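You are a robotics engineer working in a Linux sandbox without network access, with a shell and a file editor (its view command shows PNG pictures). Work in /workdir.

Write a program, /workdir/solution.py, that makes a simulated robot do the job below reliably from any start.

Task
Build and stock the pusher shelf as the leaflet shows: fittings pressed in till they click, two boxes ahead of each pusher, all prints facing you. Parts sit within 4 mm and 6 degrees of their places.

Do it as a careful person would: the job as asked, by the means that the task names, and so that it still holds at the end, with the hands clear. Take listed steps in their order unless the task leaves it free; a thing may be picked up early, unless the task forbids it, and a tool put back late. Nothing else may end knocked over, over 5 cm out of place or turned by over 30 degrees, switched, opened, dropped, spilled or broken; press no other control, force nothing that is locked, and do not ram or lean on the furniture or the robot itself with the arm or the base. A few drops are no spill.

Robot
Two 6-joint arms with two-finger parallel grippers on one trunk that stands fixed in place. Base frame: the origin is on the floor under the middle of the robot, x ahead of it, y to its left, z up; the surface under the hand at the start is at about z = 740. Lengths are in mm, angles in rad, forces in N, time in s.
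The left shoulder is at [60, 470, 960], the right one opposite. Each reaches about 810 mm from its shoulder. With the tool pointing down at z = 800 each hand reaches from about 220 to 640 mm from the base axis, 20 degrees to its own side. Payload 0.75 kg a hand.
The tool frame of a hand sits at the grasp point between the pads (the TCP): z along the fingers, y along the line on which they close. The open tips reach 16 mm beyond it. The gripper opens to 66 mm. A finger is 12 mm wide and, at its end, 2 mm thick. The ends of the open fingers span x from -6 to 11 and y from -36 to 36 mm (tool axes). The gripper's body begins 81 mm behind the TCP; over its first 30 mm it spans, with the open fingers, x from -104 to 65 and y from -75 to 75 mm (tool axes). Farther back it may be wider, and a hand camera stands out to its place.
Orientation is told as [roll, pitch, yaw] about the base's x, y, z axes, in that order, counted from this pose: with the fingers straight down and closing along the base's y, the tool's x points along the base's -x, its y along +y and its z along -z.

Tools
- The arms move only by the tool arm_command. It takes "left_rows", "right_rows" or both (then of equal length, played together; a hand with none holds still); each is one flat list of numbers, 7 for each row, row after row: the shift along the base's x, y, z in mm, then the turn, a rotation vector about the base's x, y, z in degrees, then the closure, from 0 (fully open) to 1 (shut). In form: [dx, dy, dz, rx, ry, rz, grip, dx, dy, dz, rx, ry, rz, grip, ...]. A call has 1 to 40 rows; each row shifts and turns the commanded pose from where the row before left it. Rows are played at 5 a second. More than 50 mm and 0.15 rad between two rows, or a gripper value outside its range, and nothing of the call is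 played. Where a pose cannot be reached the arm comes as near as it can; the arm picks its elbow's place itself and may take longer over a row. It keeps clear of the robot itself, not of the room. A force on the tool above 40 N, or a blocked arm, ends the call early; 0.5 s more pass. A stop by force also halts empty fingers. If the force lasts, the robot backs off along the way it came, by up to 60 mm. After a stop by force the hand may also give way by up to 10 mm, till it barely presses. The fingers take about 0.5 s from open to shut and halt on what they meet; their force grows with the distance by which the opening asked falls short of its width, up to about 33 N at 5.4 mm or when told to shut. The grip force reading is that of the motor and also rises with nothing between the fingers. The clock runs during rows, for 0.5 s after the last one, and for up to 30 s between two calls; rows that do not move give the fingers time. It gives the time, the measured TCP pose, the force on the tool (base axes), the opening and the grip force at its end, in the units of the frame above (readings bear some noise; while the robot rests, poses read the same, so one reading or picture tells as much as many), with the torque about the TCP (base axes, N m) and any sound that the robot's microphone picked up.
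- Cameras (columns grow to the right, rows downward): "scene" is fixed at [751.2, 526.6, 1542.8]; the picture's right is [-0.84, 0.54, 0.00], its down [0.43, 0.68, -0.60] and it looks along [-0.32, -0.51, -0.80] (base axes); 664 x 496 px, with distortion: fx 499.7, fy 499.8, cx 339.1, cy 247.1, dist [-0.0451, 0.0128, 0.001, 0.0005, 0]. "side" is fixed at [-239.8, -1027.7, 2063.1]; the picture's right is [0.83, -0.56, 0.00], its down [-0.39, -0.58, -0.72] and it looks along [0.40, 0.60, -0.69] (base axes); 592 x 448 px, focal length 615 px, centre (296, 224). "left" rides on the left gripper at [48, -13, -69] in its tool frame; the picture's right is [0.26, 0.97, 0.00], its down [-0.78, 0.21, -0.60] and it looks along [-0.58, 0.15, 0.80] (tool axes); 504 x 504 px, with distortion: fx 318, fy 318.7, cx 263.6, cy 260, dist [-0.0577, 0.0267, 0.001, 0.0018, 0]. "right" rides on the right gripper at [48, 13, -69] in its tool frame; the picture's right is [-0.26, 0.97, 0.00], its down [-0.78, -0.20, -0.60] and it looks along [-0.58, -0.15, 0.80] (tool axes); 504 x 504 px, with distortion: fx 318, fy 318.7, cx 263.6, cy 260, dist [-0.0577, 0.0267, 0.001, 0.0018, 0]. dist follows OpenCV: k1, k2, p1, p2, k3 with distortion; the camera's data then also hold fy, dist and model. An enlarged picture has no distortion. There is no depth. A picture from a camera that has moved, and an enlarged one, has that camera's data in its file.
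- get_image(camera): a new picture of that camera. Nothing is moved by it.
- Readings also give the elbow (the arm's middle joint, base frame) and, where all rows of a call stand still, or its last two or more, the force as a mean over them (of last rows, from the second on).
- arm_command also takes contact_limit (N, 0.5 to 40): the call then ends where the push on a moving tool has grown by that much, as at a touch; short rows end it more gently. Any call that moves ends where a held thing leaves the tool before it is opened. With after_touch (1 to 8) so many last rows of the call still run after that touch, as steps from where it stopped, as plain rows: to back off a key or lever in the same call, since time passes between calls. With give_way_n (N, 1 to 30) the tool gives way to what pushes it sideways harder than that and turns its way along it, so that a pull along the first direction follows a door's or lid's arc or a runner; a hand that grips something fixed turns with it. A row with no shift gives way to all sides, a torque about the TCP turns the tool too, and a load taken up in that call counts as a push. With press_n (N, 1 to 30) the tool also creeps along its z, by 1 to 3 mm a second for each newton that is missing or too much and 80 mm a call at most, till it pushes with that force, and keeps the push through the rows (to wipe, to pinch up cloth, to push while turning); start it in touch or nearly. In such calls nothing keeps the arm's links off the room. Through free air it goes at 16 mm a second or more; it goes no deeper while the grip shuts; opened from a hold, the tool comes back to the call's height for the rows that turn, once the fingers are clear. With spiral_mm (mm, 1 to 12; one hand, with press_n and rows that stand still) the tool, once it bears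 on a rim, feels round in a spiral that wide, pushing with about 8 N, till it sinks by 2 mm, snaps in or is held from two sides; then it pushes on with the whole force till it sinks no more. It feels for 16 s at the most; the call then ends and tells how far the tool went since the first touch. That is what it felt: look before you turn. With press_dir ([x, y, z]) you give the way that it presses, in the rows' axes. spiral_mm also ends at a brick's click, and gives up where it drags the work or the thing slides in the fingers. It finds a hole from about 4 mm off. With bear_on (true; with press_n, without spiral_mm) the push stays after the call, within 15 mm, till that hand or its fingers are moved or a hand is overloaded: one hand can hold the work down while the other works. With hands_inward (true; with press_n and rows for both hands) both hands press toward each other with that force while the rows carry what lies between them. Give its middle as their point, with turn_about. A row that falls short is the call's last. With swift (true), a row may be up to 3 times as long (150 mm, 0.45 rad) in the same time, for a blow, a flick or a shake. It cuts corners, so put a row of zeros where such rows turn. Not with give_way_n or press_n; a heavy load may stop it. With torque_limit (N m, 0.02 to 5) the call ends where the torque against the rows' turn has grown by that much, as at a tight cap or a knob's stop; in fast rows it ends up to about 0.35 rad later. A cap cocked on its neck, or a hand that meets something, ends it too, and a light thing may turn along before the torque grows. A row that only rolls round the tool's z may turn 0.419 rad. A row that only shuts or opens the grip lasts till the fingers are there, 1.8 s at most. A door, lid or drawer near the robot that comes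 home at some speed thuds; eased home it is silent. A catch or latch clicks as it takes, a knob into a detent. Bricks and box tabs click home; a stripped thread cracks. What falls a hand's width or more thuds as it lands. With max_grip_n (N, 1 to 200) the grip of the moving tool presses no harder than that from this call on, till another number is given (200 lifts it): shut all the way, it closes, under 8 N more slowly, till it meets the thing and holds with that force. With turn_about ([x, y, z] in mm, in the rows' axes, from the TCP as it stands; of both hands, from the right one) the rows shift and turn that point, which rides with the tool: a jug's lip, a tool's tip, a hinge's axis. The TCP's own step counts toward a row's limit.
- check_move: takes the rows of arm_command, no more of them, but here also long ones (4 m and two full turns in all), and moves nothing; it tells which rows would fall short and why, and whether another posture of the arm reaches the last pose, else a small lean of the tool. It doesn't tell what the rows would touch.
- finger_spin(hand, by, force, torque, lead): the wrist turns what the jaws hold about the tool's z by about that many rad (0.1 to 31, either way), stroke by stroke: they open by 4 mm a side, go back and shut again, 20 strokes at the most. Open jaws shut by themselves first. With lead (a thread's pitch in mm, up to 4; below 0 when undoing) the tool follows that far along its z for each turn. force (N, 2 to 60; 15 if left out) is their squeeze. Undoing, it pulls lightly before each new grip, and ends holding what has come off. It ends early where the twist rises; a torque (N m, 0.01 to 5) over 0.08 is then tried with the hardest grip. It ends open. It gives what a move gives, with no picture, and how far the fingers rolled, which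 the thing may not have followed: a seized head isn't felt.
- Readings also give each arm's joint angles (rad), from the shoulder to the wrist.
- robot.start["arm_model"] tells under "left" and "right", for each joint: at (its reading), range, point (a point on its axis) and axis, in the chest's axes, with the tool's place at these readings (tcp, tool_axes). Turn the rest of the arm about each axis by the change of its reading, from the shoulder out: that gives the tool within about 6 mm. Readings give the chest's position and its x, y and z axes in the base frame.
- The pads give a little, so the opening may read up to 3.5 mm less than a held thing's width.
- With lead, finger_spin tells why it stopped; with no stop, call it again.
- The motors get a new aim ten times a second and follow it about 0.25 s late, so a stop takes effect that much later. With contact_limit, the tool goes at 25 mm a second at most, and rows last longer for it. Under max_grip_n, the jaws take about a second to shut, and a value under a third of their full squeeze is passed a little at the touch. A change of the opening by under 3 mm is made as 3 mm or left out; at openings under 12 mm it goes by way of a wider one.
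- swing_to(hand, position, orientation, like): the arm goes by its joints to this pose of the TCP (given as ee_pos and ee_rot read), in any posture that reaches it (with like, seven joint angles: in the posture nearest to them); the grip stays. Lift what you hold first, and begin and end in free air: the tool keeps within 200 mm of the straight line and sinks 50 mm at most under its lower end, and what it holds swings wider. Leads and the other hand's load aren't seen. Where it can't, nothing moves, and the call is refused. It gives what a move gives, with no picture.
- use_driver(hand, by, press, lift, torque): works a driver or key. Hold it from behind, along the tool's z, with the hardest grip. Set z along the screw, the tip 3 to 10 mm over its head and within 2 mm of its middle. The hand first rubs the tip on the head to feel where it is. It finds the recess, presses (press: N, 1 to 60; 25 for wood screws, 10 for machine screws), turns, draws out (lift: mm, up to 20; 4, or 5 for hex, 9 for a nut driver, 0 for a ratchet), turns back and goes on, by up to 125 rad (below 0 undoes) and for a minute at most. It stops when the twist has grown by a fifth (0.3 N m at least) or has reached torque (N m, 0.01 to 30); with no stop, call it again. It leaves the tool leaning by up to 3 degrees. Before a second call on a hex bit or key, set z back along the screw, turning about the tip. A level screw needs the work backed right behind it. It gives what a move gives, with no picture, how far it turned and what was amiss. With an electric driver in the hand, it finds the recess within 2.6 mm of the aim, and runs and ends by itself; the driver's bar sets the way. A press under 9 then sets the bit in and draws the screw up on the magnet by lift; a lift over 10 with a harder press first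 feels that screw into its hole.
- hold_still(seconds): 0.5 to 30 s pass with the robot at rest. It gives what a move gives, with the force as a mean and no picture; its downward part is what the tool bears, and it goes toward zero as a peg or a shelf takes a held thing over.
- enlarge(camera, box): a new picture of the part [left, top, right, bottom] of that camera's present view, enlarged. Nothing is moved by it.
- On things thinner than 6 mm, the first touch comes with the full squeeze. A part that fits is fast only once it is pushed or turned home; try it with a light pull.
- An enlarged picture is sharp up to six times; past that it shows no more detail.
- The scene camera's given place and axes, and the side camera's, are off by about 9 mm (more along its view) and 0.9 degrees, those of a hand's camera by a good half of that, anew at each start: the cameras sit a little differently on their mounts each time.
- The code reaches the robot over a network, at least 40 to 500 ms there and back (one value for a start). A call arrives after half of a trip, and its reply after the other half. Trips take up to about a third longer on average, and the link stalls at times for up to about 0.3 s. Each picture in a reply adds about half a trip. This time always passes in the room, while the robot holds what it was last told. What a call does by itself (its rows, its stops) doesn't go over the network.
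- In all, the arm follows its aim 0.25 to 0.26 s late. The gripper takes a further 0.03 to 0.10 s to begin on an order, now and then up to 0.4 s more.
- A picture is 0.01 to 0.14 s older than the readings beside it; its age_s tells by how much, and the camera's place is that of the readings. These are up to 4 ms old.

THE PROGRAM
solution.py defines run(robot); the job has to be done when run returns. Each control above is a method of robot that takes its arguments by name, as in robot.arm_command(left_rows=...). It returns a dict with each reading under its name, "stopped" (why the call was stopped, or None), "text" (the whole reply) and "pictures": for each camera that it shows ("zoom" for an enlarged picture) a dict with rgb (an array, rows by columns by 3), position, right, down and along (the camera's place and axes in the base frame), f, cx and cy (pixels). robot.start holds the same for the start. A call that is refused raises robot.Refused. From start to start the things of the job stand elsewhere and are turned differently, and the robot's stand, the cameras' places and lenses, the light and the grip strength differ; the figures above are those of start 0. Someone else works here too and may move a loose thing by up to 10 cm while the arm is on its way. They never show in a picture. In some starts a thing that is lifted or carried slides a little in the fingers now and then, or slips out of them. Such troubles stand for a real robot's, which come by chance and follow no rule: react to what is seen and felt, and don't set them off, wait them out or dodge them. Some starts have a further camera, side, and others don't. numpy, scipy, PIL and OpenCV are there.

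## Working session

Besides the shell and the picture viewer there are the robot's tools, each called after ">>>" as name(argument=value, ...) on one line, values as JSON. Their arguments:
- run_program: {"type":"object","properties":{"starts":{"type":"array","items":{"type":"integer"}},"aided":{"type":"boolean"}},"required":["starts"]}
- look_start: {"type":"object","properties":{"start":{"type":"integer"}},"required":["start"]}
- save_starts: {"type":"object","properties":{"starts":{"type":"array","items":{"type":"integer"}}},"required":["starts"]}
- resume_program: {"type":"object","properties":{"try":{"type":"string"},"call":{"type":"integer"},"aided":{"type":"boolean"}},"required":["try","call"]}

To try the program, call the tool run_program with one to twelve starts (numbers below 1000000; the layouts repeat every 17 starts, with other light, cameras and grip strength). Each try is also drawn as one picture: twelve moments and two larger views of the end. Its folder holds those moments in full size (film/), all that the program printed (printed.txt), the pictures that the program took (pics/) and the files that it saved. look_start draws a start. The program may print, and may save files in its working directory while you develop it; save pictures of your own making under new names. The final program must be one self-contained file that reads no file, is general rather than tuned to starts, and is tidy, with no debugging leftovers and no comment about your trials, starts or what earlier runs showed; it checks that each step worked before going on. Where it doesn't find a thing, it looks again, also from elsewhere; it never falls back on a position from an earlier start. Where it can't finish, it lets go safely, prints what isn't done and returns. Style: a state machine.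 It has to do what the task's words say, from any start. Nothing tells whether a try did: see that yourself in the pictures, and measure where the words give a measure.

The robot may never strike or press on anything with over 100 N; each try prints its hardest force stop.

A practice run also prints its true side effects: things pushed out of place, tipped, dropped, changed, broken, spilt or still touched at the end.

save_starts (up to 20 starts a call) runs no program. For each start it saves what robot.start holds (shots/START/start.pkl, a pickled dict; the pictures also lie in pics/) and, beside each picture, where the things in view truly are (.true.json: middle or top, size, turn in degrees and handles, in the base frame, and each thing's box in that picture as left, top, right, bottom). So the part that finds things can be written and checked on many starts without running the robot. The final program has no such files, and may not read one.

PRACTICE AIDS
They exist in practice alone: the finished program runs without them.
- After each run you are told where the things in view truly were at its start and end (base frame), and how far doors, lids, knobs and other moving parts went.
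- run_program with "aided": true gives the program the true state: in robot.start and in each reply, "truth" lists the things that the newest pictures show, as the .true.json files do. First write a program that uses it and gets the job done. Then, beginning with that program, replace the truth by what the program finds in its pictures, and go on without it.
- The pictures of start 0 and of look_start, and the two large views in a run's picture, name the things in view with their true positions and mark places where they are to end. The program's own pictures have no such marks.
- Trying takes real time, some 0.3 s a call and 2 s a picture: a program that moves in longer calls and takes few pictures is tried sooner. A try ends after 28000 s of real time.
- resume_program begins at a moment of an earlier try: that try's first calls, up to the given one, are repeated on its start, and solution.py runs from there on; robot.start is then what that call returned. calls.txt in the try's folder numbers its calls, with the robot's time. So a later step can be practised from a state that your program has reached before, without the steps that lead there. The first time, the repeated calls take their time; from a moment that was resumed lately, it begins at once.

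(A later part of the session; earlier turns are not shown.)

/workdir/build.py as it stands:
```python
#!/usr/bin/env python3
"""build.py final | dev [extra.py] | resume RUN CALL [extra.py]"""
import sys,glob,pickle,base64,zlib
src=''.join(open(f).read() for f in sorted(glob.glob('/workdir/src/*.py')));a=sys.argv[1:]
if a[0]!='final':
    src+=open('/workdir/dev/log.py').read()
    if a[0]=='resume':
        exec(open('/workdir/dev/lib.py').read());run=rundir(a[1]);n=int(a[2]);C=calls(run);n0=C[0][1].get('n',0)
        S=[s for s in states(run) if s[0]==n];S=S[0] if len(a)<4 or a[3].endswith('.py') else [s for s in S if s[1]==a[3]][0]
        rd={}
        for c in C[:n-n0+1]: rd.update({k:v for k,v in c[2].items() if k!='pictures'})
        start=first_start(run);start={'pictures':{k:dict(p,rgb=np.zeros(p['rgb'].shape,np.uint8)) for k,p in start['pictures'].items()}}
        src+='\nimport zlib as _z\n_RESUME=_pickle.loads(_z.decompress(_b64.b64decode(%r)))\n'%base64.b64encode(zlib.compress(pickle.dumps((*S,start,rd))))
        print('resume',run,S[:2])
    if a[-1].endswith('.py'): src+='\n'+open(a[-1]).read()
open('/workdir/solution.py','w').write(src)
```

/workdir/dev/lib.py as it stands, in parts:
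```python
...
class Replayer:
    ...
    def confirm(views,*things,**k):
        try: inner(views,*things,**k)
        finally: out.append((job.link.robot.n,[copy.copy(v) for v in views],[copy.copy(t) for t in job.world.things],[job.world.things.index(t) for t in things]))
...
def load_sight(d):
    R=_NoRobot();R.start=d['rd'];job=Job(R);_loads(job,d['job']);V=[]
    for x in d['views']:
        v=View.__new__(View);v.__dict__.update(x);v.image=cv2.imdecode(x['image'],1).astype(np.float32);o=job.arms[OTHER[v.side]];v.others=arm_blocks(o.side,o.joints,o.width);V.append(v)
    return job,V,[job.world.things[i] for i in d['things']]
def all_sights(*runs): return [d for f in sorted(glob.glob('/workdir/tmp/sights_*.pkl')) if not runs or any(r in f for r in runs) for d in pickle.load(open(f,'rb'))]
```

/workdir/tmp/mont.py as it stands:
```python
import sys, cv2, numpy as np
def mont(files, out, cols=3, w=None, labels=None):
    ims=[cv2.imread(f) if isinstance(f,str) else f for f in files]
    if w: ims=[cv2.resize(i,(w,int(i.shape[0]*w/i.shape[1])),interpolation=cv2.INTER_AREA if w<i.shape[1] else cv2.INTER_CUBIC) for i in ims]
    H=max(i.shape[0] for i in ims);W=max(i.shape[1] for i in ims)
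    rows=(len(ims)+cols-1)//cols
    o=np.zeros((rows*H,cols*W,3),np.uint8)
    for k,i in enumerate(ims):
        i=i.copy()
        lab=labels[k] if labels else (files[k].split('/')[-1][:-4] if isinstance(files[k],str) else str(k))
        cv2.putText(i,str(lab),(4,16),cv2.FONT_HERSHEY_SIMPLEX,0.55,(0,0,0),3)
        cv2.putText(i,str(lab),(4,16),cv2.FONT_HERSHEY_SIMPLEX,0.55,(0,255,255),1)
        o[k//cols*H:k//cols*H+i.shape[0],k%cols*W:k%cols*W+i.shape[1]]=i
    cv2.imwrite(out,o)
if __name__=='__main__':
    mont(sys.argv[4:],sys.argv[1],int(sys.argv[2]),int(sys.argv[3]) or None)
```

```bash
cd /workdir; cat dev/log.py dev/lib.py dev/brief.py; cat tmp/x.py | head -20
```

```text
import pickle as _pickle, time as _time, traceback as _tb, io as _io, base64 as _b64, sys as _sys
np.set_printoptions(suppress=True, precision=1, linewidth=200)
class _P(_pickle.Pickler):
    def persistent_id(s, o):
        if isinstance(o, type) and globals().get(o.__name__) is o and o.__name__ not in ('Counter',): return 'c:' + o.__name__
        if isinstance(o, Link): return 'link'
        if isinstance(o, Shape): return 's:' + [k for k, v in SHAPES.items() if v is o][0]
def _dumps(job):
    f = _io.BytesIO(); _P(f).dump(dict(job.__dict__, clicks=job.link.clicks)); return f.getvalue()
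def _loads(job, data):
    class U(_pickle.Unpickler):
        def persistent_load(s, i): return job.link if i == 'link' else globals()[i[2:]] if i[0] == 'c' else SHAPES[i[2:]]
    job.__dict__.update(U(_io.BytesIO(data)).load()); job.link.clicks = job.__dict__.pop('clicks')
class _Logger:
    def __init__(s, robot, n=0):
        s.r = robot; s.start = robot.start; s.Refused = robot.Refused; s.n = n; s.f = open('calls.pkl', 'wb'); s.t = 0
        s.put(('start', {'n': n}, robot.start))
    def put(s, item):
        name, kw, r = item; r = dict(r)
        if 'pictures' in r:
            r['pictures'] = {k: dict(p, rgb=cv2.imencode('.png', p['rgb'])[1]) for k, p in r['pictures'].items() if name in ('start', 'get_image', 'enlarge')}
        _pickle.dump((name, kw, r), s.f); s.f.flush()
    def __getattr__(s, name):
        def f(**kw):
            r = getattr(s.r, name)(**kw); s.n += 1; s.put((name, kw, r)); s.t = r.get('time', s.t)
            if r.get('heard'): _say('      heard', r['heard'])
            return r
        return f
_LOG = [None, None]
def _say(*a, **k):
    if _LOG[0]: print(*a, **k, file=_LOG[0], flush=True)
def _wrap(cls, name, before=None, after=None):
    inner = getattr(cls, name)
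    def f(s, *a, **kw):
        t = _time.process_time(); b = before and before(s, *a, **kw)
        try: r = inner(s, *a, **kw)
        except Trouble as e:
            if cls is Job: _say('  TROUBLE in', name, e)
            raise
        if after: after(s, r, b, _time.process_time() - t, *a, **kw)
        return r
    f.__name__ = name; setattr(cls, name, f)
def _n(): return getattr(_LOG[1], 'n', 0)
def _state(name):
    def before(job):
        p = job.plan; d = ''
        if name == 'reach': d = '%s %s score %.0f at %s legs %s' % (p.thing.kind, p.step and p.step.name, p.score, p.thing.middle, [(l.side, l.grip.width, round(float(np.arccos(-l.grip.pose[2, 2].clip(-1, 1)) / DEG))) for l in p.legs])
        _say('[%d t=%.0f] %s %s' % (_n(), getattr(_LOG[1], 't', 0), name, d))
        if isinstance(_LOG[1], _Logger):
            with open('states.pkl', 'ab') as f: _pickle.dump((_n(), name, _dumps(job)), f)
    def after(job, r, b, t):
        if name == 'survey':
            for th in job.world.things: _say('    ', th.kind, th.middle, round(yaw_of(th.pose) / DEG), 'UNREAD' * (th in job.unread))
            _say('     offsets', [a.offsets / DEG for a in job.arms.values()], 'cpu %.0f' % t)
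    _wrap(Job, name, before, after)
for _s in 'calibrate survey choose reach pick drag slide_deck hand_over set_down insert fit_in stock press_home check give_up step_done search recover read_box inspect report park'.split():
    if hasattr(Job, _s): _state(_s)
def _m0(e, views, fr, reaches, steady=None):
    return {t: t.pose for t in fr}
def _m1(e, r, b, t, views, fr, reaches, steady=None):
    first = next(iter(fr)); held = [a for a in e.arms.values() if a.load]
    d = difference(b[first], first.pose)
    if reaches is FAR: return _say('      try %d' % (100 * r[first]), d[:3], end='')
    _say('    %d measure %s d=%s' % (_n(), ' '.join('%s%d' % (k.kind[:2], 100 * v) for k, v in r.items()), d * [1, 1, 1, 57, 57, 57]), 'drift', *[((e.arms[v.side].offsets - e.arms[v.side].usual_offsets) * 1e3).round().astype(int) for v in views],
         *['hand %s' % (difference(np.eye(4), shift(*-TIP) @ a.load.pose @ a.load.grip.pose @ shift(*TIP)) * [1, 1, 1, 57, 57, 57]) for a in held], '%.1fs' % t)
_wrap(Eyes, 'measure', _m0, _m1)
_wrap(Job, 'sight', None, lambda j, r, b, t, th, *a, **k: _say('      sight', difference(j.plan.legs[-1].target, r) * [1, 1, 1, 57, 57, 57]))
_wrap(Arm, 'home_in', lambda s, *a, **k: _n(), lambda s, r, b, t, *a, **k: _say('    %d home_in %d moves left %s' % (_n(), _n() - b, r)))
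_wrap(Arm, 'push', None, lambda s, r, b, t, *a, **k: _say('    %d push F %s tip %s' % (_n(), s.reading('contact_force'), apply(s.tool, TIP))))
_wrap(Arm, 'ease', None, lambda s, r, b, t, *a, **k: _say('    %d ease F %s tip %s' % (_n(), s.reading('contact_force'), apply(s.tool, TIP))))
_wrap(Arm, 'take_weight', None, lambda s, r, b, t, *a, **k: _say('    %d take_weight %s' % (_n(), r * 1e3)))
_wrap(Arm, 'take', None, lambda s, r, b, t, *a, **k: _say('    %d take width %.1f tip %s' % (_n(), s.width, apply(s.tool, TIP))))
_RESUME = None
_STOP = None
def run(robot):
    _LOG[0] = open('log.txt', 'w'); _LOG[1] = _Logger(robot, _RESUME[0] if _RESUME else 0)
    job = Job(_LOG[1]); state = None
    if _STOP: _STOP(job)
    if _RESUME:
        job.link.readings.update(_RESUME[4]); _LOG[1].start = _RESUME[3]; job.link.readings.update(robot.start)
        _loads(job, _RESUME[2]); state = getattr(job, _RESUME[1])
    try: job.run(state)
    except Exception: _say(_tb.format_exc()); print(_tb.format_exc()[-600:])
    _say('END', _n(), _LOG[1].t)
import sys,pickle,glob,json,os,time
sys.path.insert(0,'/workdir/tmp')
from mont import mont
for _f in sorted(glob.glob('/workdir/src/*.py')): exec(compile(open(_f).read(),_f,'exec'))
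np.set_printoptions(suppress=True,precision=2,linewidth=170)
def rundir(run): return run if os.path.isdir(run) else sorted(glob.glob(f'/workdir/runs/*{run}')+glob.glob(f'/workdir/runs/{run}_*'))[-1]
def states(run):
    f=open(rundir(run)+'/states.pkl','rb');out=[]
    while True:
        try: out.append(pickle.load(f))
        except Exception: return out
def start_no(run): return int(rundir(run).split('start')[-1].split('_')[0])
def first_start(run):
    for d in sorted(glob.glob(f'/workdir/runs/*_start{start_no(run)}'))[::-1]:
        if os.path.exists(d+'/calls.pkl'):
            n,kw,r=pickle.load(open(d+'/calls.pkl','rb'))
            if not kw.get('n'):
                for p in r['pictures'].values(): p['rgb']=cv2.imdecode(p['rgb'],1)
                return r
class Pic(dict):
    def __getitem__(s,k):
        v=dict.__getitem__(s,k)
        return cv2.imdecode(v,1) if k=='rgb' and v.ndim<3 else v
def calls(run):
    run=rundir(run)
    f=open(run+'/calls.pkl','rb');out=[]
    while True:
        try: n,kw,r=pickle.load(f)
        except Exception: return out
        if 'pictures' in r: r['pictures']={k:Pic(p) for k,p in r['pictures'].items()}
        out.append((n,kw,r))
def bgr(rgb,g=0.75): return (255*(rgb[:,:,::-1]/255.)**g).astype(np.uint8)
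def truths(st):
    out={}
    for f in glob.glob(f'/workdir/shots/{st}/pics/*.true.json'):
        for t in json.load(open(f))['things']: out[t['name'],tuple(t['centre'])]=t
    return list(out.values())
class FakeRobot:
    def __init__(s,start): s.start=start
def replay(run):
    """yields (index, name, kw, reply, link, arms) with the link's readings kept up to date"""
    C=calls(run);link=Link(FakeRobot(C[0][2]));arms={s:Arm(link,s) for s in SIGN}
    for i,(n,kw,r) in enumerate(C):
        link.readings.update(r);yield i,n,kw,r,link,arms
KIND={'deck':'deck','track':'track','divider':'divider','fence':'fence','strip':'strip','eye':'teal','neck':'purple','hand':'orange'}
def true_thing(t):
    kind=[v for k,v in KIND.items() if k in t['name']][0];c=t['centre'];R=turn(Z,t['yaw']*DEG)
    if kind=='divider' and t['tilt']>45: P=shift(*c)@R@turn(Y,98.4*DEG)@shift(z=-22)
    elif kind=='track': P=shift(c[0],c[1],t['foot_top_z'][0])@R
    else: P=shift(*c)@R@shift(z=-t['size'][2]/2)
    return Thing(kind,P)
def overlay(v,things,k=1,around=(),mask=False):
    im=cv2.resize(bgr(v.image),None,fx=k,fy=k,interpolation=cv2.INTER_CUBIC)
    if mask:
        m=cv2.resize(v.free,None,fx=k,fy=k,interpolation=cv2.INTER_NEAREST);cs,_=cv2.findContours(m,cv2.RETR_LIST,cv2.CHAIN_APPROX_SIMPLE);cv2.drawContours(im,cs,-1,(255,0,255),1)
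    scene=join([t.parts for t in (*things,*around)])+TABLE_TOP+v.others
    for t in things:
        a,b,st=t.outline(v,scene)
        for a,b,s in zip(v.project(apply(t.pose,a)),v.project(apply(t.pose,b)),norm(st)):
            a,b=(a+.5)*k-.5,(b+.5)*k-.5
            cv2.line(im,tuple(((a*.8+b*.2)*16).astype(int)),tuple(((b*.8+a*.2)*16).astype(int)),(0,255,0) if s>.4 else (0,0,255),1,cv2.LINE_AA,4)
    return im
def load_survey():
    O=pickle.load(open('/workdir/tmp/survey.pkl','rb'));R={}
    for st,(V,D) in O.items():
        L=[]
        for d in V:
            v=View.__new__(View);v.__dict__.update(d);v.image=v.image.astype(np.float32);L.append(v)
        R[st]=(L,D)
    return R
def centre(t): return t.hull.corners().mean((0,1))
def err(t,T):
    c=[u for u in T if u.kind==t.kind]
    if not c: return None
    u=min(c,key=lambda u:norm(centre(u)-centre(t)));d=difference(u.pose,t.pose);a=norm(d[3:])
    if t.kind in BOX_LOOKS or t.kind in('divider','fence'): a=min(a,norm(difference(u.pose@turn(Z,np.pi),t.pose)[3:]))
    return centre(t)-centre(u),a/DEG
def crop(v,t,around=(),k=3,size=300,plain=False):
    im=overlay(v,[] if plain else [t],k,around);p=v.project(t.hull.corners().reshape(-1,3));c=(p.min(0)+p.max(0))/2*k;r=(p.max(0)-p.min(0)).max()/2*k+16
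    return cv2.resize(cv2.getRectSubPix(im,(int(2*r),int(2*r)),tuple(map(float,c))),(size,size),interpolation=cv2.INTER_AREA)
def align(K,T):
    """moves the true things into the frame of the found ones"""
    A=[];B=[]
    for k in K:
        c=[u for u in T if u.kind==k.kind]
        if c:
            u=min(c,key=lambda u:norm(centre(u)-centre(k)))
            if norm(centre(u)-centre(k))<25: A.append(centre(u)[:2]);B.append(centre(k)[:2])
    A,B=np.array(A),np.array(B);a,b=A-A.mean(0),B-B.mean(0);th=np.arctan2((a[:,0]*b[:,1]-a[:,1]*b[:,0]).sum(),(a*b).sum())
    G=shift(*B.mean(0))@turn(Z,th)@shift(*-A.mean(0))
    for t in T: t.pose=G@t.pose
    return G
COL={'teal':(160,160,0),'purple':(200,0,130),'orange':(0,130,255),'deck':(0,0,0),'track':(100,100,100),'divider':(255,120,0),'fence':(0,160,0),'strip':(0,0,255),'stand':(0,160,220),'flag':(0,200,200),'leaflet':(180,180,180)}
def top(things,k=0.36,extra=()):
    im=np.full((int(700*k),int(1100*k),3),255,np.uint8);px=lambda P:np.c_[(550-P[:,1])*k,(880-P[:,0])*k].astype(np.int32)
    for h in SHOULDER: cv2.circle(im,tuple(map(int,px(SHOULDER[h][None])[0])),int(600*k),(220,220,220),1)
    for B,c in [(t.hull,COL[t.kind]) for t in things]+[(b,(0,0,255)) for b in extra]:
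        for C in B.corners(): cv2.polylines(im,[cv2.convexHull(px(C))],True,c,1,cv2.LINE_AA)
    for t in things:
        if t.kind=='deck': cv2.polylines(im,[px(apply(t.pose,[(-114,-85,0),(114,-85,0)]))],True,(0,0,0),2,cv2.LINE_AA)
    cv2.rectangle(im,(0,0),(im.shape[1]-1,im.shape[0]-1),(0,0,0))
    return im
exec(open('/workdir/dev/log.py').read().replace('def run(robot)','def dev_run(robot)'))
class Replayer:
    """plays the logged replies back, from a call number on"""
    Refused=ZeroDivisionError
    def __init__(s,run,n=None):
        s.C=calls(run);s.n0=s.C[0][1].get('n',0);s.n=s.n0 if n is None else n;s.start=first_start(run);s.t=0
    def readings(s):
        rd={}
        for c in s.C[:s.n-s.n0+1]: rd.update(c[2])
        return rd
    def __getattr__(s,name):
        def f(**kw):
            s.n+=1
            if s.n-s.n0>=len(s.C): raise StopIteration
            c=s.C[s.n-s.n0]
            if c[0]!=name: raise StopIteration(f'diverged at {s.n}: {name} vs {c[0]}')
            return c[2]
        return f
def job_at(run,n,name=None):
    """job as it was at the start of the last state begun at or before call n; returns job, state"""
    S=[s for s in states(run) if s[0]<=n and (name is None or s[1]==name)][-1];R=Replayer(run,S[0]);job=Job(R);job.link.readings.update(R.readings());_loads(job,S[2]);_LOG[1]=R
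    return job,getattr(job,S[1])
def load_sv(st):
    V,K=pickle.load(open(f'/workdir/tmp/sv{st}.pkl','rb'));L=[]
    for d in V:
        v=View.__new__(View);v.__dict__.update(d);v.image=v.image.astype(np.float32);v.others=NOTHING;L.append(v)
    return L,[Thing(*k) for k in K]

def upto(run,n,name=None,nth=1):
    """replays the state that holds call n up to the nth measure made at or after call n; returns job, views, freedoms, reaches"""
    job,st=job_at(run,n-1,name);inner=job.eyes.measure;box=[]
    def measure(views,fr,reaches,*a):
        if job.link.robot.n>=n:
            box.append((views,fr,reaches))
            if len(box)==nth: raise StopIteration
        return inner(views,fr,reaches,*a)
    job.eyes.measure=measure
    try: st()
    except StopIteration as e:
        if not box: print('stopped early',e,job.link.robot.n)
    del job.eyes.measure
    return (job,*box[-1])
def show(job,views,things=None,k=1,out='tmp/a.png'):
    things=things or [t for t in job.world.things if t.kind!='leaflet']
    cv2.imwrite('/workdir/'+out,np.hstack([overlay(v,things,k,[t for t in job.world.things if t not in things]) for v in views]))
def film(run,a,b,size=250,cols=5,out='tmp/a.png',step=1):
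    C=calls(run);n0=C[0][1].get('n',0);ims=[]
    for i in range(a,min(b+1,n0+len(C))):
        for k,p in C[i-n0][2].get('pictures',{}).items():
            im=cv2.resize(bgr(p['rgb']),(size,size),interpolation=cv2.INTER_AREA);cv2.putText(im,str(i),(3,14),0,.5,(0,0,255),1);ims.append(im)
    ims=ims[::step];ims+=[ims[0]*0]*(-len(ims)%cols);cv2.imwrite('/workdir/'+out,np.vstack([np.hstack(ims[i:i+cols]) for i in range(0,len(ims),cols)]))
def sights(run,n,name):
    """replays a state; gives (call, views, snapshot of things) after each confirm"""
    job,st=job_at(run,n,name);inner=job.eyes.confirm;out=[]
    def confirm(views,*things,**k):
        try: inner(views,*things,**k)
        finally: out.append((job.link.robot.n,[copy.copy(v) for v in views],[copy.copy(t) for t in job.world.things],[job.world.things.index(t) for t in things]))
    job.eyes.confirm=confirm
    try: st()
    except (Trouble,StopIteration) as e: print('ended',e)
    return out
def panel(S,out='tmp/a.png',size=504,plain=False):
    rows=[]
    for n,views,things,idx in S:
        t=things[idx[-1]];row=[]
        for v in views:
            for shown in ([[]] if plain else [])+[[t]]:
                im=cv2.resize(overlay(v,shown,1,[u for u in things if u is not t]),(size,size),interpolation=cv2.INTER_AREA);cv2.putText(im,str(n),(3,14),0,.5,(0,0,255),1);row.append(im)
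        rows.append(np.hstack(row))
    cv2.imwrite('/workdir/'+out,np.vstack(rows))
class _NoRobot:
    start={};Refused=ZeroDivisionError
def load_sight(d):
    R=_NoRobot();R.start=d['rd'];job=Job(R);_loads(job,d['job']);V=[]
    for x in d['views']:
        v=View.__new__(View);v.__dict__.update(x);v.image=cv2.imdecode(x['image'],1).astype(np.float32);o=job.arms[OTHER[v.side]];v.others=arm_blocks(o.side,o.joints,o.width);V.append(v)
    return job,V,[job.world.things[i] for i in d['things']]
def all_sights(*runs): return [d for f in sorted(glob.glob('/workdir/tmp/sights_*.pkl')) if not runs or any(r in f for r in runs) for d in pickle.load(open(f,'rb'))]
import sys,re
# brief.py RUN [from call] [to call] [level]
import glob
d=sorted(glob.glob(f'/workdir/runs/*{sys.argv[1]}'))[-1];a=int(sys.argv[2]) if len(sys.argv)>2 else 0;b=int(sys.argv[3]) if len(sys.argv)>3 else 1e9;lv=int(sys.argv[4]) if len(sys.argv)>4 else 0
n=0;out=''
sq=lambda s:re.sub(r'\[ ','[',re.sub(r' +',' ',s.strip())).replace('-0. ','0 ').replace('. ',' ').replace('.]',']').replace(' ]',']')
for l in open(d+'/log.txt'):
    m=re.match(r'\[(\d+) t=|.*? (\d+) (measure|home_in|push|ease|take)',l)
    if m: n=int(m.group(1) or m.group(2))
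    if not a<=n<=b: continue
    if l[0]=='[':
        w=l.split()
        if w[2] in('choose','step_done'): continue
        out+=('\n'+sq(re.sub(r'at \[.*?\] legs ','',l)).replace("'",'') if w[2]=='reach' else '\n'*(lv>0)+' %s:%s'%(w[0][1:],w[2]))
    elif 'TROUBLE in sight' in l: pass
    elif 'TROUBLE' in l: out+=' !!'+sq(l)[11:70]
    elif 'heard' in l: out+=' '+l.split()[-1].upper()
    elif l.startswith(('END','Trace','  File')) or 'Error' in l: out+='\n'+l.strip()
    elif lv>=1:
        if 'sight' in l: out+=' S'+sq(l)[6:]
        elif ' home_in' in l: out+=' h'+l.split()[2]+(sq(l[l.index('['):]) if lv>1 else '')
        elif ' push' in l: out+=' P%.0f@%.1f'%(float(l.split(']')[0].split()[-1]),float(l.replace(']','').split()[-1])-740)
        elif ' take' in l: out+=' '+sq(l)
        elif lv>=2 and 'measure' in l: out+='\n   '+sq(l)[:200]
print(out)
def _STOP(job):
    global way_in, CLICKING
    job.TROUBLES=7
    p=job.link.readings['left_ee_pos']
    if not any(norm(np.array(p)-q)<1 for q in ([329.0,129.4,1038.9],[331.8,120.0,1018.7])): return
    job.TROUBLES=2
    CLICKING=CLICKING+('strip',)
    def way_in(step):
        return np.array([shift(z=z) @ step.seat for z in (40, DECK_TOP + 3 - step.seat[Z, 3], 0)])
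    old=Job.choose
    def choose(self):
        self.todo=[s for s in self.todo if s.kind in('strip',)]
        return old(self)
    Job.choose=choose
    press=Arm.press
    Arm.press=lambda s,limit,point=TIP: press(s,38,point)
```

```bash
cd /workdir; cat src/e_plan.py
```

```text
# ---------------------------------------------------------------------------------------------- planning

BUILDER, HELPER = "right", "left"
OTHER = {"left": "right", "right": "left"}
HOME = {side: solve_joints(side, shift(330, 400 * SIGN[side], 1040) @ TOOL_DOWN) for side in SIGN}
FACING_ROBOT = -90 * DEG
UNFIT = -1000.0

Leg = namedtuple("Leg", "side grip target")
Plan = namedtuple("Plan", "score thing step legs")


def levelled(tools):
    """Tool poses rolled about the fingertips until these are at one height, and kept above the table."""
    roll = np.arctan(tools[..., Z, Y] / np.minimum(tools[..., Z, Z], -1e-6))
    tips = tools @ shift(*TIP) @ turn(X, -roll)
    return shift(z=np.maximum(TABLE - 1 - tips[..., Z, 3] + 4.8 * abs(tips[..., Z, X]), 0)) @ tips @ shift(*-TIP)


def one_grip(family, index):
    return family._replace(pose=family.pose[index], merit=family.merit[index])


class World:
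    """Where everything is, and what the arms can do among it."""

    def __init__(self, arms):
        self.arms = arms
        self.deck = self.stand = None
        self.things = []
        self.bounds = np.array([[200.0, -520.0], [850.0, 580.0]])
        self.random = np.random.default_rng(0)

    @property
    def holders(self):
        return {arm.load.thing: arm for arm in self.arms.values() if arm.load}

    @property
    def built(self):
        return [thing for thing in self.things if thing.base and thing.base is self.deck]

    @property
    def loose(self):
        """The parts that are still to be built in and that no hand holds."""
        wanted = {step.kind for step in STEPS}
        return [thing for thing in self.things if thing.kind in wanted and thing not in (*self.built, *self.holders)]

    @property
    def aboard(self):
        """The parts that are on the deck, in their seats or not."""
        return self.built + [thing for thing in self.loose if not thing.base and thing.hull.gap(self.deck.hull, 5) < 5
                             and thing.hull.corners()[..., Z].min() > TABLE + 3]

    def local_pose(self, thing):
        """A thing's pose in the frame of what carries it: a tool, a base or the table."""
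        return self.holders[thing].load.pose if thing in self.holders else thing.seat if thing.base else thing.pose

    def set_local_poses(self, poses):
        """Sets such poses, and moves held and seated things along with what carries them."""
        for thing, pose in poses.items():
            thing.pose = pose
        for thing, arm in self.holders.items():
            arm.load = arm.load._replace(pose=poses.get(thing, arm.load.pose))
            thing.pose = arm.tool @ arm.load.pose
        for thing in self.things:
            if thing.base:
                thing.put_on(thing.base, poses.get(thing, thing.seat))

    def on_deck(self, thing):
        return invert(self.deck.pose) @ thing.pose

    def expect_in_stand(self, kinds):
        for kind in kinds:
            self.things.append(Thing(kind, None))
            self.things[-1].put_on(self.stand, IN_STAND[kind])

    def obstacles(self, *left_out):
        """The things, what may stand beyond them to either side, and the plate that the arms stand on."""
        (_, right), (_, left) = self.bounds
        beyond = blocks(BLACK, (200, 1000, right - 400, right - 45, TABLE, TABLE + 90),
                        (200, 1000, left + 45, left + 400, TABLE, TABLE + 40))
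        return join([thing.hull for thing in self.things if thing not in (*left_out, *self.holders)]) + beyond + ROBOT_PLATE

    # -- single poses and ways between them

    def rate(self, side, ways, opening, obstacles, touched=None):
        """How good each way (a row of tool poses) is: the room around the hand, in the joints, and little lean."""
        joints = solve_joints(side, ways)
        room = joint_room(joints).min(1)
        scores = np.full(len(ways), UNFIT)
        fit_ones = np.flatnonzero((room > 0) & (ways[:, :, Z, Z].max(1) < -0.6))
        body = arm_blocks(side, joints[fit_ones], opening)
        gap = body.gap(obstacles, 8).min(1, initial=8)
        clear = (gap > 0.5) & (HAND.at(ways[fit_ones]).gap(TABLE_TOP + self.deck.hull, 6).min(1, initial=6) > 5)
        if touched:
            clear &= body.gap(touched, 2).min(1, initial=2) > 1
        lean = np.arccos(-ways[fit_ones, -1, Z, Z].clip(-1, 1))
        scores[fit_ones] = np.where(clear, 4 * np.sqrt(abs(gap)) + 20 * np.minimum(room[fit_ones], 0.3) - 7 * lean, UNFIT)
        return scores

    def route(self, arm, goal):
        """Joint angles that lead the arm clear of everything to its goal, or None."""
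        side, start = arm.side, arm.joints
        obstacles = self.obstacles() + TABLE_TOP + self.arms[OTHER[side]].blocks().grown(20)
        ends = np.array([start, goal])
        tools, end_gaps = tool_pose(side, ends), arm.blocks(ends).gap(obstacles, 25)

        def is_clear(first, last, care):
            joints = np.linspace(first, last, int(abs(last - first).max() / 0.03) + 2)
            away = norm(apply(tool_pose(side, joints), TIP)[:, None] - apply(tools, TIP))
            needed = np.minimum(18 * care, (end_gaps - 3 + 0.25 * care * away).min(1))
            return (arm.blocks(joints).gap(obstacles, 20) >= needed).all()

        def exits(end, tool, care):
            options = solve_joints(side, np.array([raised(side, tool @ shift(z=-back), height) for back, height
                                                   in ((0, 40), (0, 90), (0, 150), (80, 0), (80, 70))]))
            return [end] + [joints for joints in options if joint_room(joints) > -0.1 and is_clear(end, joints, care)]

        for care in (1, 0.45):
            pairs = list(itertools.product(*(exits(end, tool, care) for end, tool in zip(ends, tools))))
            ways = [[start, first, *via, last, goal] for first, last in pairs
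                    for via in ([], [HOME[side]], [(HOME[side] + (first + last) / 2) / 2])]
            for way in sorted(ways, key=lambda way: norm(np.diff(way, axis=0) * [3, 3, 3, 1, 1, 0.5]).sum()):
                if all(is_clear(first, last, care) for first, last in zip(way[1:-2], way[2:-1])):
                    return [last for first, last in zip(way, way[1:]) if abs(last - first).max() > 1e-4] or [goal]
        return None

    def viewpoint(self, arm, target, azimuth, elevation, distance, roll=0.0, points=None, also=NOTHING):
        """Joint angles from which the hand's camera sees the target about as asked, and sees these points."""
        tried = np.array(list(itertools.product((0, -15, 15, -30, 30, -50, 50), (0, -10, 10, -20, 20), (0, -50, 50, 110), (0, -35, 35))))
        azimuths, elevations, distances, rolls = (tried + (azimuth, elevation, distance, roll)).T
        cameras = (shift(*target) @ turn(Z, azimuths * DEG) @ turn(Y, elevations * DEG) @ shift(x=-distances)
                   @ turn(X, rolls * DEG) @ turn(Y, -18 * DEG) @ make_pose([[0, 0, 1], [1, 0, 0], [0, 1, 0]], (0, 0, 0)))
        joints = solve_joints(arm.side, cameras @ invert(arm.mount))
        costs = norm(tried * [1, 1.3, 0.25, 0.6])
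        obstacles = self.obstacles() + TABLE_TOP + also.grown(15)
        best, least = None, np.inf
        for k in (k for k in np.argsort(costs) if joint_room(joints[k]) > 0.08):
            if costs[k] >= least:
                break
            if arm.blocks(joints[k]).gap(obstacles, 31) > 30:
                hidden = 0
                if points is not None:
                    rays = points - cameras[k, :3, 3]
                    scene = join([thing.parts for thing in self.things]) + also
                    hidden = (scene.trace(cameras[k, :3, 3], unit(rays))[0] < norm(rays) - 3).mean()
                if costs[k] + 120 * hidden < least:
                    best, least = joints[k], costs[k] + 120 * hidden
        return best

    def touch(self, side, thing, point, slide=(0, 0, 0)):
        """The best grip, with its merit, for the shut fingertips to press on a point of a thing and slide it."""
        place = apply(thing.pose, point)
        toward = np.arctan2(*(place - SHOULDER[side])[1::-1])
        way, lean, spin = np.array(list(itertools.product((0, -30, 30), range(0, 51, 5), range(0, 360, 20)))).T * DEG
        tips = turn(Z, toward + way) @ turn(Y, -lean) @ turn(Z, spin) @ TOOL_DOWN
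        tools = shift(*place[:2], place[Z] + 4.8 * abs(tips[:, Z, X])) @ tips @ shift(*-TIP)
        under = thing.shape.hull.at(shift(z=-4) @ thing.pose)
        scores = self.rate(side, np.stack([shift(z=30) @ tools, tools], 1), 0, self.obstacles(thing, self.deck), under)
        scores += np.minimum(self.rate(side, shift(*slide) @ tools[:, None], 0, self.obstacles(thing, self.deck)), 0)
        thinnest = thing.shape.hull.halves[-1, :2].argmin()
        if thing.shape.hull.halves[-1, thinnest] < 3 and thing.pose[Z, Z] > 0.9:
            scores += UNFIT * (abs(tools[:, :3, Y] @ thing.pose[:3, thinnest]) > 0.45)
        scores -= 8 * lean + 0.5 * abs(solve_joints(side, tools)[:, 5] - self.arms[side].joints[5])
        return Grip(invert(thing.pose) @ tools[scores.argmax()], 0, 0, scores.max())

    # -- grips

    def pick_scores(self, side, thing, pose, wanted=None):
        """For each family of grips, how well each (wanted) one takes the thing at this pose."""
        scores, obstacles = [], self.obstacles(thing)
        for k, family in enumerate(GRIPS[thing.kind]):
            tools = pose @ family.pose
            chosen = (abs(tools[:, Z, Y]) < 0.2) & (tools[:, Z, Z] < -0.6) & (True if wanted is None else wanted[k] > UNFIT / 2)
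            ways = shift(z=np.array([50, 22, 0])) @ levelled(tools[chosen])[:, None]
            scores.append(np.full(len(tools), UNFIT))
            scores[k][chosen] = family.merit[chosen] + self.rate(side, ways, family.opening, obstacles, thing.shape.hull.at(pose))
        return scores

    def seat_scores(self, thing, step, flip):
        """The same for bringing the thing to its seat."""
        poses = self.deck.pose @ way_in(step) @ turn(Z, flip)
        yielding = [other for other in self.built if (step.kind, other.kind) == ("fence", "track")
                    or step.kind == "strip" or step.kind in BOX_LOOKS and abs(other.seat - step.seat)[X, 3] < 5]
        obstacles = self.obstacles(thing, self.deck, *yielding)
        scores = [np.full(len(family.pose), UNFIT) for family in GRIPS[thing.kind]]
        for k, family in enumerate(GRIPS[thing.kind][:2 if thing.kind == "track" else 1]):
            scores[k] = family.merit + self.rate(BUILDER, poses @ family.pose[:, None], family.width + 7, obstacles)
        return scores

    @staticmethod
    def best_grip(thing, *score_lists):
        sums = [sum(scores) for scores in zip(*score_lists)]
        k = int(np.argmax([scores.max() for scores in sums]))
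        return sums[k].max(), one_grip(GRIPS[thing.kind][k], sums[k].argmax())

    @staticmethod
    def good_grips(thing, scores, count):
        ranked = sorted(((score, k, i) for k, family in enumerate(scores) for i, score in enumerate(family)
                         if score > UNFIT / 2), reverse=True)
        return [(score, one_grip(GRIPS[thing.kind][k], i)) for score, k, i in ranked[:count]]

    # -- whole transfers

    def spots(self, thing, up, obstacles, sides):
        """Free places within these arms' reach where the thing could lie with a given side up, the best first."""
        places = self.random.uniform(*self.bounds, (12000, 2))
        reaches = np.array([norm(places - SHOULDER[side][:2]) for side in sides])
        yaws = self.random.integers(0, 4, len(places)) * np.pi / 2 + self.random.choice([0, 0, 0, -0.3, 0.3, 0.75], len(places))
        poses = on_table(*places.T, yaws) @ max(thing.shape.rests, key=lambda rest: rest[Z, :3] @ up)
        corners = np.array([apply(poses, corner)[:, :2] for corner in thing.shape.hull.corners().reshape(-1, 3)])
        inside = ((corners >= self.bounds[0]) & (corners <= self.bounds[1])).all((0, 2)) & (reaches.max(0) < 700)
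        gaps = thing.shape.hull.at(poses[inside]).gap(obstacles, 30)
        costs = np.maximum(reaches, 540).sum(0)[inside] + 0.1 * norm(places[inside] - thing.pose[:2, 3]) - 3 * gaps
        return [poses[inside][k] for k in np.argsort(costs)[:1500] if gaps[k] > 11]

    def plan_by_table(self, thing, seats=None, keep_out=NOTHING):
        """Puts the thing down where the builder can take it for its seat; without seats, just out of the way."""
        best = Plan(UNFIT, thing, None, [])
        for side in SIGN:
            picks = self.pick_scores(side, thing, thing.pose)
            if max(map(np.max, picks)) < UNFIT / 2:
                continue
            tested = 0
            for pose in self.spots(thing, thing.pose[Z, :3], self.obstacles(thing) + keep_out, (side, BUILDER if seats else side))[:400]:
                score, grip = self.best_grip(thing, picks, self.pick_scores(side, thing, pose, picks))
                if seats and score > best.score:
                    score = min(score, max(self.best_grip(thing, seat, self.pick_scores(BUILDER, thing, pose, seat))[0] for seat in seats))
                if score > best.score:
                    best = Plan(score, thing, None, [Leg(side, grip, pose)])
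                tested += best.score > UNFIT / 2
                if tested > 50:
                    break
        return best

    def plan_put_down(self, arm):
        """Gets rid of what an arm holds: back into the stand, or onto a free place."""
        thing, grip, _ = arm.load
        obstacles = self.obstacles(thing)
        slots = [self.stand.pose @ IN_STAND[thing.kind]] if thing.kind in IN_STAND else []
        for poses in (slots, self.spots(thing, -grip.pose[:3, Z], obstacles, [arm.side])):
            tools = np.array(poses).reshape(-1, 1, 4, 4) @ grip.pose
            scores = self.rate(arm.side, shift(z=np.array([50, 22, 0])) @ tools, grip.opening, obstacles)
            if scores.max(initial=UNFIT) > UNFIT / 2:
                return Plan(scores.max(), thing, None, [Leg(arm.side, grip, poses[scores.argmax()])])
        raise Trouble(f"there is no place to put the {thing.kind} down")

    def plan_drag(self, thing):
        """Draws a flat thing with a fingertip to where a hand can take it."""
        best = Plan(UNFIT, thing, None, [])
        middle = thing.shape.hull.poses[-1, :3, 3] + thing.shape.hull.halves[-1] * np.round(thing.pose[Z, :3])
        for side, bearing, length in itertools.product(SIGN, np.arange(0, 360, 20) * DEG, (50, 90, 130, 170)):
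            slide = length * np.array([np.cos(bearing), np.sin(bearing), 0])
            poses = between(thing.pose, shift(*slide) @ thing.pose, 8)
            gaps = thing.shape.hull.at(poses).gap(self.obstacles(thing), 25)
            score = max(map(np.max, self.pick_scores(side, thing, poses[-1]))) + 0.3 * gaps[2:].min() - length / 40
            if score > best.score and gaps.min() > min(8, gaps[0] - 1):
                grip = self.touch(side, thing, middle, slide)
                if grip.merit > UNFIT / 2:
                    best = Plan(score, thing, None, [Leg(side, grip, poses)])
        return best

    def meeting(self, thing, grips):
        """The best pose in the air for the thing to pass between hands with these grips, and its score."""
        left, right = (grips[side].pose[:3, Z] for side in ("left", "right"))
        down, across = unit(left + right), unit(right - left)
        upright = make_pose([np.cross(across, -down), across, -down], (0, 0, 0))
        middle = np.mean([apply(grip.pose, TIP) for grip in grips.values()], 0)
        x, y, yaw, pitch, roll = np.array(list(itertools.product(
            (380, 470), (-40, 40), (-0.7, -0.35, 0, 0.35, 0.7), (0, -0.35, -0.7), (-0.4, 0, 0.4)))).T
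        poses = shift(x, y, TABLE + 190) @ turn(Z, yaw) @ turn(Y, pitch) @ turn(X, roll) @ upright @ shift(*-middle)
        joints = {side: solve_joints(side, (poses @ grip.pose)[:, None] @ shift(z=np.array([0, -70]))) for side, grip in grips.items()}
        room = np.minimum(*(joint_room(way).min(1) for way in joints.values()))
        for k in (k for k in np.argsort(-room)[:6] if room[k] > 0.05):
            bodies = [arm_blocks(side, joints[side][k, 0], grips[side].opening) for side in SIGN]
            if (bodies[0].gap(bodies[1], 8) > 7
                    and (bodies[0] + bodies[1] + thing.shape.hull.at(poses[k])).gap(self.obstacles(thing), 26) > 25):
                return 20 * min(room[k], 0.3), poses[k]
        return UNFIT, None

    def handovers(self, thing, giver, held, taken):
        """Ways to pass the thing from one of the held grips to one of the taken ones: score, both grips, pose."""
        pairs = []
        for (first, give), (second, take) in itertools.product(held, taken):
            if -0.5 < give.pose[:3, Z] @ take.pose[:3, Z] < 0.62 and norm(apply(give.pose, TIP) - apply(take.pose, TIP)) > 25:
                pairs.append((first + second, give, take))
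        found = []
        for score, give, take in sorted(pairs, key=lambda pair: -pair[0])[:400]:
            hands = [(fingers(grip.opening) + HAND).at(grip.pose) for grip in (give, take)]
            gap = hands[0].gap(hands[1], 25)
            if gap > 10:
                room, pose = self.meeting(thing, {giver: give, OTHER[giver]: take})
                if pose is not None:
                    found.append((score + room + 0.3 * gap - 13.5, give, take, pose))
                if len(found) > 12:
                    break
        return found

    def plan_by_hand(self, thing, step, picks, seat, flip):
        """Passes the thing from the helper to the builder; if need be from the builder to the helper first."""
        target = step.seat @ turn(Z, flip)
        finals = self.good_grips(thing, seat, 40)
        plans = [Plan(score, thing, step, [Leg(HELPER, give, pose), Leg(BUILDER, take, target)]) for score, give, take, pose
                 in self.handovers(thing, HELPER, self.good_grips(thing, picks[HELPER], 80), finals)]
        if not plans and max(map(np.max, picks[BUILDER])) > UNFIT / 2:
            every = self.good_grips(thing, [family.merit + self.random.uniform(8, 14, len(family.merit))
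                                            for family in GRIPS[thing.kind]], 400)
            for score, middle, take, second in self.handovers(thing, HELPER, every, finals[:10]):
                plans += [Plan(min(score, other) - 5, thing, step,
                               [Leg(BUILDER, give, first), Leg(HELPER, middle, second), Leg(BUILDER, take, target)])
                          for other, give, _, first in self.handovers(thing, BUILDER, self.good_grips(thing, picks[BUILDER], 40), [(12, middle)])]
        return max(plans, key=lambda plan: plan.score, default=Plan(UNFIT, thing, step, []))

    def plan_part(self, steps, things, direct_only=False):
        """The best plan to bring one of the things toward the seat of one of the steps."""
        flips = (0, np.pi) if things[0].kind in REVERSIBLE else (0,)
        seats = [(step, flip, self.seat_scores(things[0], step, flip)) for step in steps for flip in flips]
        seats = [entry for entry in seats if max(map(np.max, entry[2])) > UNFIT / 2]
        picks = {thing: {side: self.pick_scores(side, thing, thing.pose) for side in SIGN} for thing in things}
        plans = [Plan(UNFIT, None, None, [])]
        for thing, (step, flip, seat) in itertools.product(things, seats):
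            score, grip = self.best_grip(thing, picks[thing][BUILDER], seat)
            plans.append(Plan(score, thing, step, [Leg(BUILDER, grip, step.seat @ turn(Z, flip))]))
        for thing in sorted(things, key=lambda thing: -max(map(np.max, picks[thing][HELPER] + picks[thing][BUILDER]))):
            if direct_only or not seats or max(plan.score for plan in plans) > 14:
                break
            first = [entry for entry in seats if entry[0] is seats[0][0]]
            if thing.pose[Z, Z] > 0.9 and thing.kind not in IN_STAND:
                plan = self.plan_by_table(thing, [seat for _, _, seat in first])
                plans.append(plan._replace(score=plan.score - 4 - 10 * thing.moves))
            if max(plan.score for plan in plans) < 14:
                for step, flip, seat in first:
                    plan = self.plan_by_hand(thing, step, picks[thing], seat, flip)
                    plans.append(plan._replace(score=plan.score - 8))
        if seats and not direct_only and max(plan.score for plan in plans) < UNFIT / 2:
            plans += [self.plan_drag(thing) for thing in things if thing.hull.corners()[..., Z].max() < TABLE + 20]
        best = max(plans, key=lambda plan: plan.score)
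        return best if best.score > UNFIT / 2 else None

    # -- the deck's place

    @staticmethod
    def stretch(deck_poses):
        """How far the builder has to reach for the far side of the deck."""
        return norm(apply(deck_poses, (DIVIDER_X[0], -10, 0))[..., :2] - SHOULDER[BUILDER][:2])

    @property
    def deck_is_placed(self):
        """Whether it faces the robot within reach; once the building is under way, more is let pass."""
        stretch, askew, gap = (680, 12 * DEG, -5) if len(self.built) > 3 else (655, 4 * DEG, 8)
        return (self.stretch(self.deck.pose) < stretch and abs(wrap(yaw_of(self.deck.pose) - FACING_ROBOT)) < askew
                and self.deck.hull.gap(self.stand.hull, 20) > gap)

    def deck_way(self):
        """Poses that slide and turn the deck to a place within reach; for each, the things in its way."""
        (x, y), yaw = self.deck.pose[:2, 3], yaw_of(self.deck.pose)
        angle = wrap(FACING_ROBOT - yaw)
        hull = self.deck.shape.hull
        fixed = join([thing.hull for thing in self.things if thing.kind in ("stand", "leaflet")])
        loose = [thing for thing in self.loose if not thing.base]
        grid = np.array(list(itertools.product(np.arange(380, 660, 12.0), np.arange(-240, 140, 15.0))))
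        goals = on_table(*grid.T, FACING_ROBOT)
        ends = grid[(self.stretch(goals) < 642) & (hull.at(goals).gap(fixed, 25) > 22)]
        pivots = np.array([[x, y]])
        if abs(angle) > 12 * DEG:
            turning = hull.at(on_table(grid[:, :1], grid[:, 1:], yaw + np.linspace(0, angle, 9))).gap(fixed, 30).min(1)
            pivots = np.concatenate([pivots, grid[turning > min(12, turning.max() - 2)]])

        def way(pivot, end):
            marks = np.array([(x, y, yaw), (*pivot, yaw), (*pivot, yaw + angle), (*end, yaw + angle)])
            marks = marks[[0, 3]] if len(pivots) == 1 else marks
            return on_table(*np.concatenate([marks[:1]] + [np.linspace(a, b, int(norm((b - a) * [1, 1, 145]) / 12) + 2)[1:]
                                                            for a, b in zip(marks, marks[1:])]).T)

        def length(pivot, end):
            return norm(pivot - (x, y)) + norm(end - pivot) + 0.8 * max(self.stretch(on_table(*end, FACING_ROBOT)), 600)

        options = [(pivot, end) for pivot in pivots for end in sorted(ends, key=lambda end: length(pivot, end))[:60 // len(pivots) + 2]]
        best, least = None, np.inf
        for pivot, end in sorted(options, key=lambda option: length(*option))[:300]:
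            poses = way(pivot, end)
            swept = hull.at(poses)
            gaps = swept.gap(fixed, 8)
            if length(pivot, end) < least and gaps.min() >= min(7, gaps[0] - 1):
                gaps = np.array([swept.gap(thing.hull, 14) for thing in loose])
                blocked = gaps < np.minimum(13, gaps[:, :1] - 1)
                cost = length(pivot, end) + sum((50 if thing.kind == "track" else 110) * row.any() for thing, row in zip(loose, blocked))
                if cost < least:
                    best, least = (poses, [[loose[i] for i in np.flatnonzero(column)] for column in blocked.T]), cost
        if best is None:
            raise Trouble("there is no room to bring the deck within reach")
        return best

    def plan_stroke(self, poses):
        """The hand and grip that take the deck farthest along these poses, and the poses that they manage."""
        riders = join([thing.shape.hull.at(thing.seat) for thing in self.built])
        obstacles, plans = self.obstacles(self.deck, *self.built), []
        for side, family in itertools.product(SIGN, GRIPS["deck"]):
            usable = np.flatnonzero((fingers(family.opening) + HAND).at(family.pose).gap(riders, 3) > 2)
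            ways = poses @ family.pose[usable, None]
            counts = np.cumprod(joint_room(solve_joints(side, ways)) > 0.05, 1).sum(1)
            marks = np.linspace(0, np.maximum(counts - 1, 0), 7, axis=1).astype(int)
            ways, ends = ways[np.arange(len(ways))[:, None], marks], poses[marks[:, -1]]
            levers, travel = apply(ways[:, 0], TIP)[:, :2] - poses[0, :2, 3], unit(ends[:, :2, 3] - poses[0, :2, 3])
            askew = (abs(levers[:, X] * travel[:, Y] - levers[:, Y] * travel[:, X])
                     + 2 * norm(levers) * np.minimum(abs(wrap(yaw_of(ends) - yaw_of(poses[0]))), 0.4))
            scores = 0.5 * self.rate(side, np.concatenate([shift(z=40) @ ways[:, :1], ways], 1), family.opening, obstacles)
            scores += 14 * counts / len(poses) + family.merit[usable] - askew / 8 + UNFIT * (counts < min(4, len(poses)))
            scores += self.random.normal(0, 0.3 * min(self.deck.moves, 5), len(scores))
            plans += [Plan(scores[k], self.deck, None, [Leg(side, one_grip(family, usable[k]), poses[:counts[k]])])
                      for k in np.flatnonzero(scores > UNFIT / 4)]
        return max(plans, key=lambda plan: plan.score, default=None)

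    def plan_clearing(self, things, keep_out):
        """Takes one of the things out of a zone, or else takes away a box that fills its only place."""
        boxes = [thing for thing in self.loose if thing.kind in BOX_LOOKS]
        for thing in things:
            plan = self.plan_by_table(thing, keep_out=keep_out)
            if plan.score > UNFIT / 2:
                return plan
        for thing, box in itertools.product(things, boxes):
            if box is not thing and box.moves < 2:
                without = copy.copy(self)
                without.things = [other for other in self.things if other is not box]
                wish = without.plan_by_table(thing, keep_out=keep_out)
                if wish.score > UNFIT / 2:
                    places = [thing.shape.hull.at(pose).grown(15) for pose in (thing.pose, wish.legs[0].target)]
                    plan = self.plan_by_table(box, keep_out=keep_out + join(places))
                    if plan.score > UNFIT / 2:
                        return plan
        return None

    def plan_deck(self, track_steps):
        """What to do next to get the deck to its place: slide it, or clear its way."""
        poses, blockers = self.deck_way()
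        free = next((k for k, things in enumerate(blockers) if things), len(poses))
        if free == len(poses):
            return self.plan_stroke(poses)
        in_the_way = list(dict.fromkeys(thing for things in blockers for thing in things))
        tracks = [thing for thing in in_the_way if thing.kind == "track"]
        squared = abs(wrap(yaw_of(poses[0]) - FACING_ROBOT)) < 6 * DEG
        seating = self.plan_part(track_steps, tracks, direct_only=True) if tracks and squared else None
        if seating and seating.score > 25:
            return seating
        swept = join([self.deck.shape.hull.at(pose).grown(4) for pose in (*poses[::2], poses[-1])])
        return self.plan_clearing(in_the_way, swept) or free > 4 and self.plan_stroke(poses[:free - 1]) or seating
```

```bash
cd /workdir; export OMP_NUM_THREADS=1 OPENBLAS_NUM_THREADS=1; python3 -m pyflakes solution.py 2>&1 | head; cat > tmp/san.py <<'E'
exec(open('/workdir/dev/lib.py').read())
S=all_sights()
print(len(S))
import random
random.seed(1)
for d in random.sample(S,10):
    job,V,T=load_sight(d)
    t=time.time()
    try:
        job.eyes.confirm(V,*T)
        print([x.kind for x in T],'ok %.1f'%(time.time()-t))
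    except Trouble as e: print('T',e)
E
timeout 300 python3 tmp/san.py; timeout 250 python3 dev/tplan.py "range(3)" 2>&1 | tail -20
```

```text
python3.13: No module named pyflakes
446
['track'] ok 0.1
['track'] ok 0.1
['track'] ok 0.2
['deck', 'strip'] ok 0.6
['deck', 'strip'] ok 0.7
['deck', 'track'] ok 0.9
['divider'] ok 0.1
['deck', 'track'] ok 1.0
['track'] ok 0.2
['deck', 'strip'] ok 0.7
0 6s tr>r27 te>r34 DECKr41:0(476,-75,-90) tr33/0t5 tr28/0t10 tr18/15t20 di>l17 di29/15 diH13/30 diH14/30 DRAGl40 diH9/0 fe34/0 te29/8 te>l23 te27/15 pu34/0 pu>l23 pu27/15 or34/0 or>l23 or27/15 st32/0t25 fl26/0t0
1 8s tr>r20 or>r30 tr>r23 te>r34 tr>r28 DECKl41:15(501,24,-88) DECKr41:23(500,-105,-90) tr32/0t5 tr26/8t10 trp15/8t20 di>l19 di33/0 diH14/23 diH18/23 DRAGl25 diH18/15 fe17/15 te30/8 te>l26 te30/8 pu34/0 pu>l30 pu34/0 or34/0 or>l27 or34/0 st16/30t25 fl24/0t0
2 6s tr>r34 tr>r12 DECKr41:8(564,-88,-164) DECKr41:8(564,-88,-155) DECKr36:15(524,-120,-90) tr32/0t5 tr26/0t15 trp15/8t20 diH14/23 di>l24 di33/0 di>l22 di31/8 di>l15 di27/15 fe34/0 te29/8 te>l16 te28/15 pu34/0 pu>l30 pu34/0 or34/0 or>l30 or34/0 st32/0t25 fl26/0t0
```

```bash
cd /workdir; cat > tmp/t8.py <<'E'
def _STOP(job):
    job.TROUBLES=8
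E
./build.py dev tmp/t8.py; python3 -c "import ast;ast.parse(open('solution.py').read())"; cp -r src tmp/src_046; df -h . | tail -1; du -sh runs
```

```text
/dev/vda        252G  5.5G   76G   7% /
3.2G	runs
```

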